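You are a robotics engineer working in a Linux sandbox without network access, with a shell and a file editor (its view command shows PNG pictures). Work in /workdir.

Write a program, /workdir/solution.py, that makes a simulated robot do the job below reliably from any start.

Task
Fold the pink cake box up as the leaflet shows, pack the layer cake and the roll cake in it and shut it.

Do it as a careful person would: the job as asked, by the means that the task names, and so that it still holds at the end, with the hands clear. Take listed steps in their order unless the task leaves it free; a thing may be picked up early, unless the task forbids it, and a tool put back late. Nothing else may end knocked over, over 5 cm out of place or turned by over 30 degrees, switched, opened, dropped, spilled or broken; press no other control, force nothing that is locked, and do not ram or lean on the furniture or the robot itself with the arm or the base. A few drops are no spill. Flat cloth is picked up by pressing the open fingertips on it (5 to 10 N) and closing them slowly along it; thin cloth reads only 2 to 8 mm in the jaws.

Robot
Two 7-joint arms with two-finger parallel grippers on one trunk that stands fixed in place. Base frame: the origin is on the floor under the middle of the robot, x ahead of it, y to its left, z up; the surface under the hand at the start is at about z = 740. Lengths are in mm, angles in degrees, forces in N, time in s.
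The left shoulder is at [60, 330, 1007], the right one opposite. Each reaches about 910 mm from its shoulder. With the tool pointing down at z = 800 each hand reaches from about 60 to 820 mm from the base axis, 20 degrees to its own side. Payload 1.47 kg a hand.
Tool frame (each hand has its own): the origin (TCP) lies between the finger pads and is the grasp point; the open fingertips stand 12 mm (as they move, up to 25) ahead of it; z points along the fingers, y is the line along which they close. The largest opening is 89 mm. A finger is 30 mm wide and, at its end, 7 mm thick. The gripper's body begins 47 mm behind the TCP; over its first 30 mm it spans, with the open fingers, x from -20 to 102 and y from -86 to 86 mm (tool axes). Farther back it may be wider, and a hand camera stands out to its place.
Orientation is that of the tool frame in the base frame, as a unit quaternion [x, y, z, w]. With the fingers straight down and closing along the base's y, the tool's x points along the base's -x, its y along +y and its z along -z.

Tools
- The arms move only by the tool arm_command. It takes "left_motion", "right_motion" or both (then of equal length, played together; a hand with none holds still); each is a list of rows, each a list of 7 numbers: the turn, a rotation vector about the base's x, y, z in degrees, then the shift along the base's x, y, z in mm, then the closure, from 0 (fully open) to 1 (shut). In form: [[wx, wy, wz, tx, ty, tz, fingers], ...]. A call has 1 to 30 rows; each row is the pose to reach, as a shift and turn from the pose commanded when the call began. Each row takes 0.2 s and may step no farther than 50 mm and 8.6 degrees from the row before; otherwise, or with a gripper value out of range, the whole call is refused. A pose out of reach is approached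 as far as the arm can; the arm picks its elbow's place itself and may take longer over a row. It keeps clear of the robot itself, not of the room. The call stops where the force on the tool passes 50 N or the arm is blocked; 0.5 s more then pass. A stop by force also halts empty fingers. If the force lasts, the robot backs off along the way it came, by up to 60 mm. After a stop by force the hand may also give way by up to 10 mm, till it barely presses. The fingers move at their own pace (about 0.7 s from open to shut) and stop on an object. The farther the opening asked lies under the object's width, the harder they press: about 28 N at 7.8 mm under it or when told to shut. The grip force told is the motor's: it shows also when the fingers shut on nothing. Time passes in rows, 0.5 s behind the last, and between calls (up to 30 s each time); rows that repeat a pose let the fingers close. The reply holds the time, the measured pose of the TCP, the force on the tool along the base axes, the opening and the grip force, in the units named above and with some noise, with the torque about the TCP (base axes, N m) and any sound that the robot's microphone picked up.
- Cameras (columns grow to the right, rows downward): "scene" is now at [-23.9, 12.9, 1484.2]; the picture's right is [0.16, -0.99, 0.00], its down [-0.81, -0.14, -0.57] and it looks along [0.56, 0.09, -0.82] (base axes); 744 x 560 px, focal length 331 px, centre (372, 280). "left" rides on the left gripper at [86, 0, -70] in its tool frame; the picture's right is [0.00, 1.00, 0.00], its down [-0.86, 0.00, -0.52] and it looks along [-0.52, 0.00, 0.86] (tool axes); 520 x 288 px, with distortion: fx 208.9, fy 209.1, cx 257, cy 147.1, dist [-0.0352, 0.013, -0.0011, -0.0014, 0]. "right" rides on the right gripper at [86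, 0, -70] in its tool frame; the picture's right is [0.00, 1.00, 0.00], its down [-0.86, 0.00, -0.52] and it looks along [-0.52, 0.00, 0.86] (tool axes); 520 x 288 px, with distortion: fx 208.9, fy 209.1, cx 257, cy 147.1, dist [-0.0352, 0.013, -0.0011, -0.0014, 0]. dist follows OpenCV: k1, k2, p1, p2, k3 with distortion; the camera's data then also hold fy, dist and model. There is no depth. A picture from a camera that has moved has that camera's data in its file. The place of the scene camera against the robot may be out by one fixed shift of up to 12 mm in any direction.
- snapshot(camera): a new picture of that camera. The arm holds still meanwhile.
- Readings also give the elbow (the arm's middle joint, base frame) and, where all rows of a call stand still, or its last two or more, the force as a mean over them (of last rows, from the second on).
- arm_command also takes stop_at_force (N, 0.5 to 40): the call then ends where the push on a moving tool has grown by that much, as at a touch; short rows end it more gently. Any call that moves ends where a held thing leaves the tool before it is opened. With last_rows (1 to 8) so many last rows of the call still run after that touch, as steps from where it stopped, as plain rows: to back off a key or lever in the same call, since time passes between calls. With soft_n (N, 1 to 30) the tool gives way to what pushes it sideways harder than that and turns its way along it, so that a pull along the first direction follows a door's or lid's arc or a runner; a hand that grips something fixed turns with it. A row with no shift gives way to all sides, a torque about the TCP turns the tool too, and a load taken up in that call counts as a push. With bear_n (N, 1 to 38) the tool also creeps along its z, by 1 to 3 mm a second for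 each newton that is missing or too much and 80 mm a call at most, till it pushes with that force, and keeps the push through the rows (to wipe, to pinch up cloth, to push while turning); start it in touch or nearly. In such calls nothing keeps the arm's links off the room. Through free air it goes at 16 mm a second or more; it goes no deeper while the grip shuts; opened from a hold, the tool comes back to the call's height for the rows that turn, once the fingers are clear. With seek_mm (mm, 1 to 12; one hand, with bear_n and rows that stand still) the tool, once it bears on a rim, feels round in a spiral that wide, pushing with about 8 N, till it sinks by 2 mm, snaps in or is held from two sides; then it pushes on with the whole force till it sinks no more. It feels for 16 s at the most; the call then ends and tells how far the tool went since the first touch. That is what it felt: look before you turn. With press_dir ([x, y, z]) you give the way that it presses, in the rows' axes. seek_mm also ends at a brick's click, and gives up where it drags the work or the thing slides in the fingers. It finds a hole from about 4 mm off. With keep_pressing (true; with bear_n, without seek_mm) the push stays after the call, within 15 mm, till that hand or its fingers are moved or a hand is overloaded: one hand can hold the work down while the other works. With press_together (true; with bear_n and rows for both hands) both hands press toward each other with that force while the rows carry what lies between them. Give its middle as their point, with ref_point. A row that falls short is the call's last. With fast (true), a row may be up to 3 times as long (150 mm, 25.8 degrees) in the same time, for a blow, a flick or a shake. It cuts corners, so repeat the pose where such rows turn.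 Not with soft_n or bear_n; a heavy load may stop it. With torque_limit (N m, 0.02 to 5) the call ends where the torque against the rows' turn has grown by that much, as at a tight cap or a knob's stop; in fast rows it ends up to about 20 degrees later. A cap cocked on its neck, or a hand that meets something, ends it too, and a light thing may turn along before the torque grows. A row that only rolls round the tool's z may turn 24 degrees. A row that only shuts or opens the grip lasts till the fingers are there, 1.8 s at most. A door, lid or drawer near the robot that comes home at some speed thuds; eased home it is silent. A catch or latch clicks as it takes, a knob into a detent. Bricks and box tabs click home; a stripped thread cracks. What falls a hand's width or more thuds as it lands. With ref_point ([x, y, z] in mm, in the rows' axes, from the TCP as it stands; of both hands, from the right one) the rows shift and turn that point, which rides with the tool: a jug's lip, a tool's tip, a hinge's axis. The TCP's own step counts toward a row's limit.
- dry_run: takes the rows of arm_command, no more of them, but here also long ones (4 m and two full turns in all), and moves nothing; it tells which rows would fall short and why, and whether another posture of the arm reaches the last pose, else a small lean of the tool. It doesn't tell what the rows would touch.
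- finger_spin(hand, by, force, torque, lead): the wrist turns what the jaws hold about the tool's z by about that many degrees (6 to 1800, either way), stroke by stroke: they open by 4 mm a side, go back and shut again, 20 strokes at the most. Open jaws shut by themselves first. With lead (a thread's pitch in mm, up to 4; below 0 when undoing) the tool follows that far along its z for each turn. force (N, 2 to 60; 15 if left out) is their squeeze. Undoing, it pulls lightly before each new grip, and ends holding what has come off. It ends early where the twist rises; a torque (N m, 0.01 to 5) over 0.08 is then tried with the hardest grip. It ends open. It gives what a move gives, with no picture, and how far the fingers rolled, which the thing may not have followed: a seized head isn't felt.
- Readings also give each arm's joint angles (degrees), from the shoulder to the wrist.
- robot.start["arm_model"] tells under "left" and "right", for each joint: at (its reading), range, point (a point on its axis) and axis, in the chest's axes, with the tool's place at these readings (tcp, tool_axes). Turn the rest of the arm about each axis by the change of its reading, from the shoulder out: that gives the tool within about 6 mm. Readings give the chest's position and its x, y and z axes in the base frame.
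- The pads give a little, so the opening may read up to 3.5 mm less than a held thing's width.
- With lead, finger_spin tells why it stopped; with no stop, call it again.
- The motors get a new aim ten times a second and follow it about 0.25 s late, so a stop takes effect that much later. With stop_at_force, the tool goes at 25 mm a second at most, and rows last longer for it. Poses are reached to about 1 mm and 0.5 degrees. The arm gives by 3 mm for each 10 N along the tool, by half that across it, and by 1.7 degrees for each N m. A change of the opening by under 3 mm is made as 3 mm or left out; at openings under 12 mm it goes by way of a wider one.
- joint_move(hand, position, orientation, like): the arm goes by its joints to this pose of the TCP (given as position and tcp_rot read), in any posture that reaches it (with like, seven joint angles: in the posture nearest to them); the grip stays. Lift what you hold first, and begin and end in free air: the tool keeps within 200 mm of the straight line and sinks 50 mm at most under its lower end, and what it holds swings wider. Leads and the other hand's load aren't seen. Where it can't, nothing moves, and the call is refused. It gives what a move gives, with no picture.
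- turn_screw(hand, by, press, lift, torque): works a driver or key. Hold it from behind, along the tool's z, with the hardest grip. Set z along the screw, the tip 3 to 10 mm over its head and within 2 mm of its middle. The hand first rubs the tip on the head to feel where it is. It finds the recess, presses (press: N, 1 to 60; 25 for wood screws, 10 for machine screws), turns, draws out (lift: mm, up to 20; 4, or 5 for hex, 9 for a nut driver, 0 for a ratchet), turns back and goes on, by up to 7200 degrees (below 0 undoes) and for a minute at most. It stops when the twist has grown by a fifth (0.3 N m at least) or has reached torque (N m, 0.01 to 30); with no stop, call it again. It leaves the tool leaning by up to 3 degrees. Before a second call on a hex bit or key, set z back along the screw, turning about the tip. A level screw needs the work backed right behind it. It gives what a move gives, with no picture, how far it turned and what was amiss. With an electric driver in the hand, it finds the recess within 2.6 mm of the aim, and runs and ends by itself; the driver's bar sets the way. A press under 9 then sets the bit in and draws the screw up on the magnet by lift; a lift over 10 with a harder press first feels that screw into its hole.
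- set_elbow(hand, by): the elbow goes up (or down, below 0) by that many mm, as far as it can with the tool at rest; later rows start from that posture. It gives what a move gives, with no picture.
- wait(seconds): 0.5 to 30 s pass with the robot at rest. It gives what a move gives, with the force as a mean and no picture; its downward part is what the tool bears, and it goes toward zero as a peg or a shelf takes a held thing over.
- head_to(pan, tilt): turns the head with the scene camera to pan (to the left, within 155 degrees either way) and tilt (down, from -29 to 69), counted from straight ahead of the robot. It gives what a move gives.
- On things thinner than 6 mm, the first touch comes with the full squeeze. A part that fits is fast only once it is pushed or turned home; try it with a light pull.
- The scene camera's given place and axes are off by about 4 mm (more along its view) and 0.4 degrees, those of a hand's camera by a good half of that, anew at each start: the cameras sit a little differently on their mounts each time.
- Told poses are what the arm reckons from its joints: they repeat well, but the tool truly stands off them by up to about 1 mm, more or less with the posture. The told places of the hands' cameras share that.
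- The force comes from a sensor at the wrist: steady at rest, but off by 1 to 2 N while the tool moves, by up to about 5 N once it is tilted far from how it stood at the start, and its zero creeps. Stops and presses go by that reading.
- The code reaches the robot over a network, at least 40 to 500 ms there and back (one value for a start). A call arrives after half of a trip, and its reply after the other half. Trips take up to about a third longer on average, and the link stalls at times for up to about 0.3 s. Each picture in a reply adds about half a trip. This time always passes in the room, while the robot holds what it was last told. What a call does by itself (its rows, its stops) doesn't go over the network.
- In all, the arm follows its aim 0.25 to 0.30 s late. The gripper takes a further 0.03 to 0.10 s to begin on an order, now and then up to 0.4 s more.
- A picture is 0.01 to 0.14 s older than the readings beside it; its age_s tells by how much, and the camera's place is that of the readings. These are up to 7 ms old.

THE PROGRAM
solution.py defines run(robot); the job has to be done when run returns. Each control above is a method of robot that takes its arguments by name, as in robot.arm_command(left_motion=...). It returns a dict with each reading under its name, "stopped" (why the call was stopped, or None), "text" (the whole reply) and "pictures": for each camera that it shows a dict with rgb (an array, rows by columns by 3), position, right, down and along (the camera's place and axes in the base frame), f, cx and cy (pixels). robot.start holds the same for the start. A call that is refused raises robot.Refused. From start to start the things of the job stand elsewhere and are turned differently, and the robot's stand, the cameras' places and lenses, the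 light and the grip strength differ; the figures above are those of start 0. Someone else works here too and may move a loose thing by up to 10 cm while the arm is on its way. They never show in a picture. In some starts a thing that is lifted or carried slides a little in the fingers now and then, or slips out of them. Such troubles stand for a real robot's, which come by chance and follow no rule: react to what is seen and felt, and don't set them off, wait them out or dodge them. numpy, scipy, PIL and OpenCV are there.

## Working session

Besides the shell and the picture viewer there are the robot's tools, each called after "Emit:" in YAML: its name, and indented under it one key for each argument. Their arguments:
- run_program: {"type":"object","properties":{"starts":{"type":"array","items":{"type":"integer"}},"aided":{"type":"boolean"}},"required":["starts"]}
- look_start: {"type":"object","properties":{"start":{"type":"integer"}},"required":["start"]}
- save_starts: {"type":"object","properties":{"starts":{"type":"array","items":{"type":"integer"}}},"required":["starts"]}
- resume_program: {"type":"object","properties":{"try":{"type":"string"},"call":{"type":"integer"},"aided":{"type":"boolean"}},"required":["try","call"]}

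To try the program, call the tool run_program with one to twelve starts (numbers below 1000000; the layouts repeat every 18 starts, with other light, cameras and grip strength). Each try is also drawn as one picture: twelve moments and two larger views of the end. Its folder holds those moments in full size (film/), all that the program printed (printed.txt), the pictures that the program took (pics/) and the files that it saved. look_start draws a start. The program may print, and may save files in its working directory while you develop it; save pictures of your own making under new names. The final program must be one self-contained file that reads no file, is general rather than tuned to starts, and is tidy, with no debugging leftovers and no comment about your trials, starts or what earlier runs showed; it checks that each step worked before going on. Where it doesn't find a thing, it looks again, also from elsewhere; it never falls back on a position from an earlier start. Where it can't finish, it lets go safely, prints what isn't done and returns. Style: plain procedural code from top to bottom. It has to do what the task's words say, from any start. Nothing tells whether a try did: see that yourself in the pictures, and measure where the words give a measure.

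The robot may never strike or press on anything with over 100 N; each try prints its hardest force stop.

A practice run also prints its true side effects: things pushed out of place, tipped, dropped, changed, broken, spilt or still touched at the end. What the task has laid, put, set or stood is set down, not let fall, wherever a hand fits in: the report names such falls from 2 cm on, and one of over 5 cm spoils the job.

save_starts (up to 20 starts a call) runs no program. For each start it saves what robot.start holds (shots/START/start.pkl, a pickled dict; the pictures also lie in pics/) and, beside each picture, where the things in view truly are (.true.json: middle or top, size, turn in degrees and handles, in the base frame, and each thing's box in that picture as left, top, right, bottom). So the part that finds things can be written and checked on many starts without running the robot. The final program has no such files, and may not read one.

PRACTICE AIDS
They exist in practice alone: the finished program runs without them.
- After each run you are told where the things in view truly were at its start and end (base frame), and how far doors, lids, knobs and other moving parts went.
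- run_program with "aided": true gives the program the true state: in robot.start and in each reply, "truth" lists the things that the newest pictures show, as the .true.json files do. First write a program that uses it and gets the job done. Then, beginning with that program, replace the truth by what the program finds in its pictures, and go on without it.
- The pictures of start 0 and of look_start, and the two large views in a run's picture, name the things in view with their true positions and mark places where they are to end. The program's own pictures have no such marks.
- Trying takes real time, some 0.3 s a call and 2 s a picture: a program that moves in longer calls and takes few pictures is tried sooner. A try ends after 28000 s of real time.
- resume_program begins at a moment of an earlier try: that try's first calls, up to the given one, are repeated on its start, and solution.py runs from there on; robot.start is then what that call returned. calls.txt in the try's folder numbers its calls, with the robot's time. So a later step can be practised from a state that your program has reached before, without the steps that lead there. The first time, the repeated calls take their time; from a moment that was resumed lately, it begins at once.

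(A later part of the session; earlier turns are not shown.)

```bash
cd /workdir && ls && cat src/e_steps.py
```

```text
build.sh
chk.py
e1.py
e10.py
e11.py
e12.py
e13.py
e14.py
e15.py
e16.py
e17.py
e2.py
e3.py
e4.py
e5.py
e6.py
e7.py
e8.py
e9.py
kin.py
lib0.py
lib1.py
lib2.py
model.py
mos.py
pics
rec.py
rs.py
runs
shots
solution.py
src
start0
stub.py
tmp
vis.py
x1.py
x2.py
x3.py
xf0.py
xg.py
xg0.py
xh0.py
xi0.py
xj0.py
xs.py


# ---------------------------------------------------------------- laying the blank out

def push_board(s, name, direction, distance):
    """Pushes a board along one of its axes with two fingertips."""
    board = state['boards'][name]
    half = np.abs(direction @ turn(board[3])[:, :2]) @ BOARD_SIZE / 2
    yaw = s * ((s * np.degrees(np.arctan2(direction[1], direction[0])) + 135) % 180 - 135)
    start = vec(*board[:2], 5) - direction * (half + 28)
    poses = [start + (0, 0, 110), start, start + direction * (12.5 + distance), start + direction * distance,
             start + direction * distance + (0, 0, 110)]
    goals = [waypoint(tip, down(yaw), 55, (0, 0, 0)) for tip in poses]
    play({s: goals[:1]})
    play({s: goals[1:]}, mm=10)


def uncover(name):
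    """Pushes a board that lies on the blank off it, the shortest way, while the other hand holds the blank."""
    board, outline = state['boards'][name], placed(BLANK, state['pose'])
    s = 1 if board[1] > state['pose'][1] else -1
    directions = [turn(board[3] + quarter)[:, 0] for quarter in (0, 90, 180, 270)]
    distance, direction = next((d, way) for d in range(4, 400, 4) for way in directions
                               if gap(outline, board + np.r_[way * d, 0], BOARD_SIZE) > 8)
    path(-s, [((0, -s * 20, 60), down(), 0)])
    press(-s, 0, -s * 20, down(), 0, 6)
    push_board(s, name, direction, distance)
    state['pushes'].append((s, name, direction, distance))
    shift(-s, vec(0, 0, 80))
    state['boards'][name] = find_cake(name)


def overhang(v):
    """How far the front wall juts over the table's edge, all across a finger at v."""
    return state['edge'] - placed(vec((-121.5, v - 8), (-121.5, v + 8)), state['pose'])[:, 0].max()


def lifting_place():
    """The v at which the front wall juts out best for a finger to get under it."""
    return min((-70, -55, -40, -25, 25, 40, 55, 70), key=lambda v: abs(overhang(v) - 24) + 0.05 * abs(abs(v) - 50))


def drag():
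    """Strokes the blank toward the table's edge with light fingertips, of whose way it follows about half."""
    pose, way = state['pose'], np.clip(max(overhang(50), overhang(-50)) - 24, -70, 40)
    move = max((vec(way, aside, 0) for aside in range(-40, 41, 4)),
               key=lambda move: sum(min(room(pose + share * move), 10) for share in (0.2, 0.5, 1.2)) - 0.05 * abs(move[1]))
    path(-1, [((70, 0, 60), down(), 89)])
    press(-1, 70, 0, down(), 89, 1.5)
    position, R, _ = state[-1]
    play({-1: [(position + 2 * move, R, 89)]}, mm=12)
    shift(-1, vec(0, 0, 50))


# ---------------------------------------------------------------- front and back

def raise_front():
    """Folds the overhanging front wall from below, far past upright because it springs back."""
    v = lifting_place()
    wrist_y = placed(vec(-270, v), state['pose'])[1]
    s, R = 1 if wrist_y < 0 else -1, down(0, 35, np.interp(wrist_y, (-190, -70, 70, 190), (-25, 0, 0, 25)))

    def under(angle, reach, depth=0):
        c, n = cos_sin(angle)
        return vec(-63.6 - reach * c, v, reach * n) + depth * R[:, 2] - 15.5 * R[:, 0], R
    path(-s, [((45, 0.6 * v, 60), lean(0, 10, -s * 10))])
    press(-s, 45, 0.6 * v, lean(0, 10, -s * 10), 0, 9)
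    swing(s, waypoint((-150, v, 100), R))
    path(s, [under(0, 65, -30), under(0, 65, 18), under(0, 60, 18)], mm=20)
    path(s, [under(t, 59, 18) for t in range(5, 51, 5)] + [under(t, 43) for t in np.linspace(58, 148, 16)])
    call('wait', seconds=20)
    path(s, [under(110, 46), under(75, 50), ((-100, v, 80), R), ((-110, s * 110, 130), down())])
    shift(-s, vec(0, 0, 100))


def front_pose(s, h, opening=0, u=-63.6):
    return vec(u, s * 35, h), down(-s * 90), opening


def pinch_front(s):
    path(s, [front_pose(s, 110, 49, -73), front_pose(s, 30, 49, -73)])
    path(s, [front_pose(s, 30, 27, -66), front_pose(s, 31)], hold=3)
    holds(s, 1, 3.5, 'the front wall')


def holds(s, least, most, what):
    if not least < reading(s, 'gripper_width') < most:
        raise RuntimeError('the %s hand does not hold %s' % (HAND[s], what))


def carry(s, pose):
    state['pose'] = pose
    path(s, [front_pose(s, 31.5)], mm=25, deg=5, hold=1, loaded=True)
    holds(s, 1, 3.5, 'the front wall')


def release_front(s):
    path(s, [front_pose(s, 30.5), front_pose(s, 31, 44, -66)], hold=2)
    path(s, [front_pose(s, 110, 44, -68)])


def move_box(pose):
    pinch_front(-1)
    carry(-1, pose)
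    release_front(-1)


def behind_lid(s, angle, v=71):
    """Shut fingers reaching in from the side, under the tuck flap as lid and back wall turn up together."""
    c, n = cos_sin(angle)
    gap_under = 20 * abs(c) + 10 * n
    tip = vec(63.6 + 208 * c + gap_under * n, s * v, 208 * n - gap_under * c - np.interp(angle, (60, 100), (11, 0)))
    return tip, down(-s * np.interp(angle, (30, 70, 110, 150), (100, 90, 90, 110)), 50)


def lift_lid(pose):
    """Tips the blank over the table's edge, so that the other hand gets under the lid and can bend it up."""
    def tipped(angle, opening=0, back=0):
        tip, R, _ = front_pose(-1, 31)
        return rot((0, -1, 0), angle) @ (tip - R[:, 2] * back), rot((0, -1, 0), angle) @ R, opening
    pinch_front(-1)
    carry(-1, pose)
    tip, R = vec(274, 58, 25), down(-102, 68)
    swing(1, waypoint(tip + (0, 60, 110), R))
    path(-1, [tipped(t) for t in (4, 8, 12, 15, 18)], hold=1, loaded=True)
    holds(-1, 1, 3.5, 'the front wall')
    path(1, [(tip + (10, 60, 50), R), (tip + (9, 45, 8), R), (tip, R)], mm=20)
    path(-1, [tipped(t) for t in (15, 13, 11.5)], hold=1)
    path(-1, [tipped(11.5, 36)], hold=2)
    path(-1, [tipped(11.5, 36, 60), ((10, -10, 85), lean(90, -20)), ((30, -10, 25), lean(90, -20))])
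    path(-1, [((30, -10, -3), lean(90, -20))], mm=6)
    path(1, [behind_lid(1, t) for t in (*range(25, 97, 5), 85, 70, 55, 40, 28)]
         + [behind_lid(1, 28, 125), behind_lid(1, 50, 200)])
    shift(-1, vec(0, 0, 110))


def hold_side(s):
    """Presses a flat side wall onto the table with open fingers."""
    R = lean(s * 90, 0, s * 14)
    path(s, [((0, s * 205, 90), R, 89)])
    press(s, 0, s * 188, R, 89, 4.5)


def raise_back():
    hold_side(-1)
    path(1, [behind_lid(1, 50, 200), behind_lid(1, 20, 130), behind_lid(1, 20)])
    path(1, [behind_lid(1, t) for t in range(25, 151, 5)])
    call('wait', seconds=25)
    path(1, [behind_lid(1, t) for t in (135, 120, 105, 90, 75, 62)] + [behind_lid(1, 62, 200)])
    shift(-1, vec(0, 0, 110))


def against(name, folds, u, v, R, half=(15.5, 10)):
    """Shut fingertips that touch the outside of a panel at this point of it."""
    point, axes = on_panel(name, folds, u, v)
    return point - axes[:, 2] * (1 + np.abs(axes[:, 2] @ R[:, :2]) @ half), R


def fold_ears(s):
    """Folds the ears of both walls right over, so that they spring back to a little inside the side's line."""
    def ear(wall, angle):
        name = '%s %s ear' % (HAND[s], wall)
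        if wall == 'back':
            R, leaning, u = lean(s * 20, np.interp(angle, (0, 90), (-15, -30)), s * 52), (78, 86, 80, 70), 87.6
        else:
            R, leaning, u = lean(-s * 60, 0, s * 10), (78, 88, 84, 74), -87.6
        return against(name, {wall: np.interp(angle, (0, 30, 90, 160), leaning), name: angle}, u, s * 133.4, R)
    hold_side(-s)
    for wall, ways_in, ways_out in (('back', ((20, 70, 80), (20, 40, 28), (20, 0, 0)), ((-35, 0, 10), (-60, 20, 55))),
                                    ('front', ((-20, 0, 75), (-20, 0, 0)), ((25, 0, 10), (25, 0, 60)))):
        tip, R = ear(wall, 0)
        path(s, [(tip + vec(*way) * (1, s, 1), R) for way in ways_in] + [ear(wall, t) for t in range(0, 171, 10)])
        call('wait', seconds=2)
        tip, R = ear(wall, 170)
        path(s, [(tip + vec(*way) * (1, s, 1), R) for way in ways_out])
    path(s, [((-60, s * 170, 110), R)])
    shift(-s, vec(0, 0, 110))


# ---------------------------------------------------------------- the side walls

def beside(s, corner, slant, opening=0):
    """Jaws across side s, slanting outward; corner is the (v, h) of the outer fingertip's pad."""
    c, n = cos_sin(slant)
    R = rot((-s, 0, 0), slant) @ lean(0, -np.interp(slant, (40, 65), (13, 0)))
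    return vec(-32, s * (corner[0] - opening / 2 * c), corner[1] + opening / 2 * n), R, opening


def tipped_up(v, h, tilt):
    """Where a point gets to when the box is tipped about its far bottom edge."""
    c, n = cos_sin(tilt)
    return vec(-95.8 + (v + 95.8) * c - h * n, (v + 95.8) * n + h * c)


def under_side(s, v, h, tilt):
    return beside(s, tipped_up(v, h, tilt) + 7 * vec(*cos_sin(70)) * (1, -1), 70)


def rolling(s, angle):
    """One finger stays outside the wall while the other takes the inner wall over its top.

    It pushes close to the two creases at first, so that the outer one of them gives way before the inner one.
    """
    reach = np.interp(angle, (50, 90, 115, 140, 155), (22, 17, 17, 36, 48))
    c, n = cos_sin(angle)
    inner = vec(np.interp(angle, (0, 90, 180), (96.8, 93, 90)) - reach * n, np.interp(angle, (0, 90, 180), (59, 60, 59)) + reach * c)
    outer = vec(97.5, min(46, inner[1]))
    across = inner - outer
    return beside(s, outer, np.degrees(np.arctan2(across[1], -across[0])), np.linalg.norm(across))


def roll_inner_wall(s):
    """Rolls the raised wall's inner half over the ears and seats its tabs. True if it then stands firm."""
    path(s, [beside(s, (98, 46), 80, opening) for opening in (0, 17, 34, 34)])
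    path(s, [rolling(s, t) for t in range(15, 146, 5)])
    call('wait', seconds=10)
    path(s, [rolling(s, t) for t in (150, 155, 160)])
    path(s, [beside(s, (93.5, 13), 0)], hold=4)
    path(s, [beside(s, (98, 14), 0, 10)], hold=5)
    # A lighter grip that slides down the wall takes the tabs into their slots.
    path(s, [beside(s, (101.5, 26), 0, 16)], hold=2)
    path(s, [beside(s, (94.5, 26), 0, 2)], hold=4)
    path(s, [beside(s, (94.5, 11), 0, 2)], mm=1.5)
    path(s, [beside(s, (98, 12), 0, 10)], hold=4)
    path(s, [beside(s, (105, 16), 0, 24)], hold=3)
    path(s, [beside(s, (105, 72), 0, 24), beside(s, (93, 72), 0)], hold=2)
    unloaded = reading(s, 'force')[2]
    path(s, [beside(s, (93, 64), 0), beside(s, (93, 57.5), 0)], mm=4, hold=8)
    firm = reading(s, 'force')[2] > unloaded + 5
    path(s, [beside(s, (93, 110), 0), beside(s, (200, 130), 0)])
    return firm


def fold_side(s):
    """Raises a side wall and rolls it over the ears.

    The other hand holds the far side, by its ears or by its finished wall, and tips the box
    so that the fingers get under the flat wall.
    """
    walled, side = -s in state['walled'], HAND[s]

    def clamp(h, opening=0, tilt=0, v=93.4):
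        v, h = tipped_up(-v, h + (22.2 if walled else 2.2), tilt)
        return vec(4, s * v, h), rot((s, 0, 0), tilt) @ lean(s * 180, -8), opening

    def outside(angle, reach, tilt=0):
        c, n = cos_sin(angle)
        return under_side(s, 95.8 + reach * c + n, 1 + reach * n - c, tilt)
    tip, R, opening = clamp(4, 36, v=94)
    way_in = [(tip + (-70, -s * 20, 120), down(s * 90), opening)] + [
        (tip + offset, R, opening) for offset in ((-40, 0, 100), (-8, 0, 60), (0, 0, 4))]
    aside = ((0, s * 230, 165), down(-s * 45, 30))
    path(-s, way_in)
    if not walled:
        path(-s, [(tip - (0, 0, 4), R, opening)], mm=3)
        path(s, [aside, behind_lid(s, 58, 200)] + [behind_lid(s, t) for t in (58, 65, 75, 83, 87)])
    path(-s, [clamp(1.5, 26), clamp(2.5, 16), clamp(3)], hold=3)
    holds(-s, *((5, 8) if walled else (1, 3.5)), 'the far side')
    if not walled:
        path(s, [behind_lid(s, 80), behind_lid(s, 70), behind_lid(s, 70, 200), aside])

    path(s, [beside(s, (250, 120), 50), under_side(s, 240, -18, 12)])
    path(-s, [clamp(3.5, 0, 12)], mm=10, deg=3, hold=1, loaded=True)
    path(s, [under_side(s, v, h, 12) for v, h in ((203, -14), (200, 0), (192, 24), (176, 42), (155, 48))], mm=15)
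    stages = ((45, 62, 9), (55, 52, 5), (65, 48, 2), (72, 47, 0), (80, 47, 0), (90, 47, 0))
    play({-s: [waypoint(*clamp(3.5 if tilt else 2.5, 0, tilt)) for _, _, tilt in stages],
          s: [waypoint(*outside(*stage)) for stage in stages]}, mm=6, deg=2)
    state['folds'].update({side + ' outer': 50, side + ' top': 40, side + ' inner': 55})
    for again in (False, True, True):
        if again:
            path(s, [beside(s, (200, 90), 50)] + [outside(t, 47) for t in (25, 45, 60, 72, 80, 90)], mm=15)
        if roll_inner_wall(s):
            state['walled'].add(s)
            break
    path(-s, [clamp(8, 40, v=94)], hold=2)
    path(-s, way_in[2::-1])


# ---------------------------------------------------------------- the lid's flaps

def fold_tuck():
    """Creases the tuck flap only a little past square: its spring is what keeps the lid shut."""
    def grip(angle, opening=0, out=0):
        point, axes = on_panel('tuck', {'back': 90, 'tuck': angle}, 272.7, -66)
        z = unit(vec(0, 1, 0) - 0.2 * axes[:, 0])
        x = unit(z * (axes[:, 0] @ z) - axes[:, 0])
        return point - z * out, np.column_stack([x, np.cross(z, x), z]), opening
    pinch_front(1)
    path(-1, [((20, -220, 220), lean(0, 0, -70), 44), grip(0, 44, 130), grip(0, 44, 60), grip(0, 44)])
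    path(-1, [grip(0)], hold=3)
    holds(-1, 1, 3.5, 'the tuck flap')
    path(-1, [grip(t) for t in (*range(5, 101, 5), *range(95, 59, -5))])
    path(-1, [grip(60, 36)], hold=2)
    path(-1, [grip(60, 36, 110), ((40, -220, 190), lean(0, 0, -60))])
    release_front(1)


def fold_wing(s):
    """Folds a wing of the lid right over, so that it springs back to square."""
    name = HAND[s] + ' wing'

    def wing(angle):
        folds = {'back': np.interp(angle, (60, 160), (90, 86.5)), 'lid': np.interp(angle, (0, 20, 90, 160), (0, 8, 0, -6)), name: angle}
        R = lean(s * 20, np.interp(angle, (0, 90), (0, -30)), s * 52)
        return against(name, folds, 163, s * np.interp(angle, (90, 125), (119.5, 126)), R)
    pinch_front(-s)
    tip, R = wing(0)
    path(s, [(tip + (20, s * 80, 40), R), (tip + (20, 0, 0), R)] + [wing(t) for t in np.linspace(0, 164, 18)])
    call('wait', seconds=10)
    tip, R = wing(164)
    path(s, [(tip + (-35, 0, 0), R), (tip + (-65, s * 15, 5), R), ((-30, s * 200, 140), R)])
    release_front(-s)


# ---------------------------------------------------------------- the cakes

SQUEEZE = {'layer cake': 9.4, 'roll cake': 4.4}
GRIP_NEEDED = {'layer cake': 2.5, 'roll cake': 1.0}
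TIPS_ABOVE_FOOT = {'layer cake': 6, 'roll cake': 11}


def squeeze(s, name):
    """Grips the cake between the open fingers, no harder than it needs; a slack grip is taken anew."""
    position, R, _ = state[s]
    for closer in (0, 0, 0, 1, 1, 2, 3, 5, 7):
        play({s: [(position, R, 47)]}, hold=2)
        play({s: [(position, R, CAKE_SIZE[1] - SQUEEZE[name] - closer)]}, hold=6)
        force = grip_force(s)
        if force > GRIP_NEEDED[name]:
            if force < 0.3 * (CAKE_SIZE[1] - reading(s, 'gripper_width')):
                print('The %s has given in the grip and may keep a dent.' % name)
            return
    raise RuntimeError('the fingers do not feel the ' + name)


def grasp(s, name, place):
    """Comes down on a cake, looking again on the way, and grips it."""
    def over(height, opening):
        return waypoint((*place[:2], height), down(s * ((s * place[3] + 135) % 180 - 135)), opening, (0, 0, 0))
    height = 135
    for _ in range(6):
        play({s: [over(height, 70)]}, hold=2)
        seen = cake_in(photograph(HAND[s]), name, place, (130, 130), 3)
        if seen is None:
            raise RuntimeError('the hand camera does not show the ' + name)
        steady, place = np.linalg.norm(seen[:2] - place[:2]) < 7, seen
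        if steady and height == 66:
            break
        height = 66 if steady or height == 135 else 135
    else:
        raise RuntimeError('the %s does not stay in place' % name)
    play({s: [over(56, 64)]})
    play({s: [over(20, 64), over(3, 64)]}, mm=6, stop_at_force=2.5)
    if tips_height(s) > BOARD_HEIGHT + 12:
        raise RuntimeError('the fingers came down on top of the ' + name)
    foot = BOARD_HEIGHT if tips_height(s) > 6 else 0
    play({s: [over(foot + TIPS_ABOVE_FOOT[name], 47)]})
    squeeze(s, name)


def offset_in_hand(s, name):
    """How far the held cake lies off the fingers' middle along the tool's x, told by the end under the hand's camera."""
    view, (position, R) = photograph(HAND[s]), measured(s)
    xs, top = np.arange(30, 115, 0.5), tip_ahead(state[s][2]) + TIPS_ABOVE_FOOT[name] - CAKE_HEIGHT[name]
    points = position + np.stack(np.broadcast_arrays(xs[:, None], np.arange(-8, 9, 2), top), -1) @ R.T
    colour = sample(view, 'rosiness', points).mean(1) * (1 if name == 'layer cake' else -1)
    steps = np.convolve(colour, np.repeat((-1, 1), 12) / 12, 'valid')
    return xs[12 + steps.argmax()] - CAKE_SIZE[0] / 2 if steps.max() > 0.25 else np.inf


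def droops(s, name, view):
    """Whether the cake has pivoted between the fingers; seen from the head it then looks turned."""
    position, R = measured(s)
    guess = vec(*position[:2], TABLE + tips_height(s) - TIPS_ABOVE_FOOT[name], np.degrees(np.arctan2(R[1, 0], R[0, 0])))
    seen = cake_in(view, name, guess, (40, 40))
    return seen is not None and abs((seen[3] - guess[3] + 90) % 180 - 90) > 7


def stow(s, name, u):
    """Lifts the cake round the lid's wing, allows for any sliding in the fingers, lowers it and lets go."""
    R, floor = down(-s * 90), 2.5 + TIPS_ABOVE_FOOT[name]

    def carry_by(*stops, **options):
        return path(s, [((u, v, floor + up), R, state[s][2]) for u, v, up in stops], loaded=True, **options)
    shift(s, vec(0, 0, 30), mm=10, loaded=True)
    u_now, v_now = in_box_frame(measured(s)[0])
    carry_by((u_now, s * max(abs(v_now), 215), 40), (-60, s * 215, 40), mm=25, deg=7, hold=1)
    view = photograph('scene')
    pose, _, filled = box_in(view, {})
    if filled < BOX_SEEN:
        raise RuntimeError('the box is not to be seen')
    state['pose'], v = pose, s * offset_in_hand(s, name)
    if abs(v) > 30 or (name == 'roll cake' and droops(s, name, view)) or not holds_cake(s):
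        raise RuntimeError('the %s has slipped in the fingers' % name)
    carry_by((-66, s * 200, 82), (-66, v, 82), (-26, v, 80), (-22, v, 64), mm=22, hold=1)
    carry_by((u - 2, v, 40), (u, v, 20), (u, v, 0), mm=15, stop_at_force=5)
    if tips_height(s) > floor + 10:
        raise RuntimeError('something is in the way of the ' + name)
    shift(s, vec(0, 0, 0), 44, hold=3)
    path(s, [((u, v, 46), R, 44)], mm=12)
    path(s, [((-24, v, 70), R, 44), ((-66, v, 100), R), ((-66, s * 150, 130), R)])


def pack(name, u):
    """Sets a cake down across the box, or else beside it."""
    place = find_cake(name)
    s = 1 if place[1] > state['pose'][1] else -1
    grasp(s, name, place)
    opening = state[s][2]
    try:
        stow(s, name, u)
    except RuntimeError:
        if holds_cake(s):
            u_now, v_now = in_box_frame(measured(s)[0])
            way_out = ((u_now - 6, v_now), (-66, v_now), (-66, s * 215)) if abs(v_now) < 200 else ()
            path(s, [((*stop, 96), down(-s * 90), opening) for stop in way_out], mm=22, loaded=True)
            shift(s, vec(0, 0, TIPS_ABOVE_FOOT[name] - tips_height(s)), opening, mm=10, stop_at_force=5)
        raise


def push_cake_back(name):
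    """Pushes a cake to the back of the box, where the lid leaves the hand no room to set it down.

    The left fingers feel their way down past the front wall, and the right hand bears on a side wall while they push.
    """
    v, R = in_box_frame(state['packed'][name])[1], down(90)
    path(1, [((-66, 150, 120), R), ((-66, v, 100), R), ((-42, v, 70), R), ((-42, v, 52), R)], mm=25)
    if all(path(1, [((u, v, 47), R), ((u, v, 27), R)], stop_at_force=4) for u in range(-50, -37, 3)):
        raise RuntimeError('there is no room for the fingers before the ' + name)
    path(-1, [beside(-1, (200, 130), 50), beside(-1, (85, 76), 62)])
    if not path(-1, [beside(-1, (85, 52), 62)], stop_at_force=3):
        raise RuntimeError('the side wall was not felt')
    shift(-1, vec(0, 0, -3.5))
    path(1, [((-34, v, 27), R), ((14, v, 24), lean(90, -14)), ((4, v, 27), lean(90, -14))], mm=8)
    path(1, [((-24, v, 70), R), ((-66, v, 100), R), ((-66, 150, 130), R)])
    path(-1, [beside(-1, (90, 80), 62), beside(-1, (200, 130), 50)])


# ---------------------------------------------------------------- shutting

def tuck_in(s):
    """One hand swings the tuck flap in past the front wall while the other rolls the lid down."""
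    R = lean(-s * 90, -55)

    def on_tuck(lid, tuck, reach=36):
        return against('tuck', {'back': 90, 'lid': lid, 'tuck': tuck}, 245.7 + reach, 0, R, (15.5, 7))

    def on_lid(lid, back=0):
        """The fingers stand behind the hinge and stop the box from sliding; their knuckle holds the lid."""
        c, n = cos_sin(lid - 32)
        return vec(64.6 + back + 18 * n + 11 * c, 0, 59.5 - 18 * c + 11 * n), lean(s * 90, 32 - lid)
    swing(s, waypoint((-140, 0, 230), R))
    path(s, [((-140, 0, 70), R), ((-110, 0, 40), R), ((-73, 0, 32), R)], mm=30)
    path(-s, [((130, -s * 190, 110), down(s * 90)), ((130, -s * 120, 50), down(s * 90)), on_lid(32, 54)])
    path(-s, [on_lid(t) for t in (32, 40, 46, 51)], mm=8, deg=3)
    path(s, [((-135, 0, 60), R), ((-135, 0, 160), R), on_tuck(55, 0)])
    path(s, [on_tuck(55, t) for t in range(20, 115, 4)], mm=4)
    stages = ((60, 114), (64, 114), (68, 112, 30), (72, 104, 22), (76, 60, 22))
    play({-s: [waypoint(*on_lid(stage[0])) for stage in stages], s: [waypoint(*on_tuck(*stage)) for stage in stages]}, mm=3, deg=1.5)
    path(s, [((-135, 0, 60), R)])
    path(-s, [on_lid(84)], deg=2)
    shift(-s, vec(0, 0, 50))
    path(-s, [((60, -s * 60, 170), down(s * 90))])
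    path(s, [((-140, 0, 230), R)])
    swing(s, park_pose(s))


def shut_lid():
    """Tucks the flap in unless it is in, then holds the lid home for a while so that its crease sets."""
    s = 1 if state['pose'][1] < 0 else -1
    if not folded('lid', 66):
        tuck_in(s)
    path(-s, [((-45, 0, 150), down(s * 90)), ((-45, 0, 85), down(s * 90))])
    path(-s, [((-45, 0, 56), down(s * 90))], mm=3, stop_at_force=10)
    call('wait', seconds=10)
    shift(-s, vec(0, 0, 110))
```

```bash
cd /workdir && cat xj0.py && cat build.sh
```

```text
import os
def lay_out(): call('head_to', pan=0, tilt=57); stand_aside()
def fold_box(): pass
def run(robot):
    _run(Spy(robot))
    stand_aside(); call('head_to', pan=150, tilt=-20); photograph('scene'); photograph('left'); photograph('right')
def cake_true(name):
    t = state['reading']['truth']; t = t.get('things', t) if isinstance(t, dict) else t
    return next(x for x in t if x['name'] == name)
def rows(s, R, **k):
    """rows: (opening, along tool x, up)"""
    x = state[s][1][:, 0]
    r = _call('arm_command', **{HAND[s] + '_motion': [[0, 0, 0, x[0] * a, x[1] * a, z, 1 - o / 89] for o, a, z in R]}, **k)
    return 'S' + re.search(r'row (\d+)', r['stopped']).group(1) if r['stopped'] else ''
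def settle(s, n=3):
    F = np.mean([_call('wait', seconds=0.5)[HAND[s] + '_gripper_force'] for _ in range(n)])
    return reading(s, 'gripper_width'), F
def series(s, name, depth, ways, rounds):
    rng = np.random.default_rng(int.from_bytes(os.urandom(4), 'little')); w0, out, level, tune = 42, [], 5.3, 0
    photograph('scene'); T = TRUE[name]
    play({s: [waypoint(vec(*T[:2], 110), down(s * ((s * T[3] + 135) % 180 - 135)), 64, (0, 0, 0))]}, hold=2); photograph(HAND[s])
    for k in np.concatenate([rng.permutation(list(ways)) for _ in range(rounds)]):
        call('wait', seconds=0.5); c = cake_true(name); yaw = s * ((s * c['yaw'] + 135) % 180 - 135)
        p, R, _ = waypoint(vec(*c['centre'][:2], 12 + CAKE_HEIGHT[name] - depth) + turn(yaw) @ vec(0, rng.uniform(-1, 1), 0), down(yaw + rng.uniform(-1, 1)), 40, (0, 0, 0))
        play({s: [(p, R, 54)]}, hold=1, mm=20); play({s: [(p, R, w0 + 6)]}, hold=2)
        ways[k](s, w0); w, F = settle(s, 2)
        if not out: _call('wait', seconds=25)
        w, F = settle(s, 4); resync(s); resync(-s)
        rows(s, [(54, 0, 0)]); resync(s); state[s] = (*state[s][:2], 54)
        pulse = F < 3.8; out.append('%s%.1f/%.1f%s' % (k, w, F, '!' * int(pulse)))
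        open('trials.txt', 'a').write('%s %s %d %d %.1f %.1f %d\n' % (name[0], k, w0, tune, w - w0, F, pulse))
        if pulse: break
    builtins.print(name[0], ' '.join(out))
    shift(s, vec(0, 0, 80), 56)
def pack_and_shut():
    for s, name, depth in ((1, 'layer cake', 28), (-1, 'roll cake', 24)): series(s, name, depth, WAYS[s], ROUNDS)
def ramp(*depths): return lambda s, w0: timed_rows(s, [w0 - d for d in depths] + [w0 - depths[-1]] * 2)
def timed_rows(s, openings):
    """The other hand's motion paces the rows."""
    t = state['reading']['time_s']; n = len(openings)
    r = _call('arm_command', **{HAND[s] + '_motion': [[0, 0, 0, 0, 0, 0, 1 - o / 89] for o in openings],
                                HAND[-s] + '_motion': [[0, 0, 0, 0, 0, 6 * ((n - i + 1) % 2), 1] for i in range(n)]})
    return 'S' * bool(r['stopped']) + 't%.1f:' % (r['time_s'] - t)
#!/bin/bash
cd /workdir/src; cat a_geom.py b_arm.py c_eyes.py d_find.py e_steps.py f_run.py > ../solution.py
if [ -n "$1" ]; then cat dev.py >> ../solution.py; echo "USE_TRUTH = $1" >> ../solution.py; fi
if [ -n "$2" ]; then cat ../$2 >> ../solution.py; fi
cd ..; python3 -c "exec(open('solution.py').read())"
```

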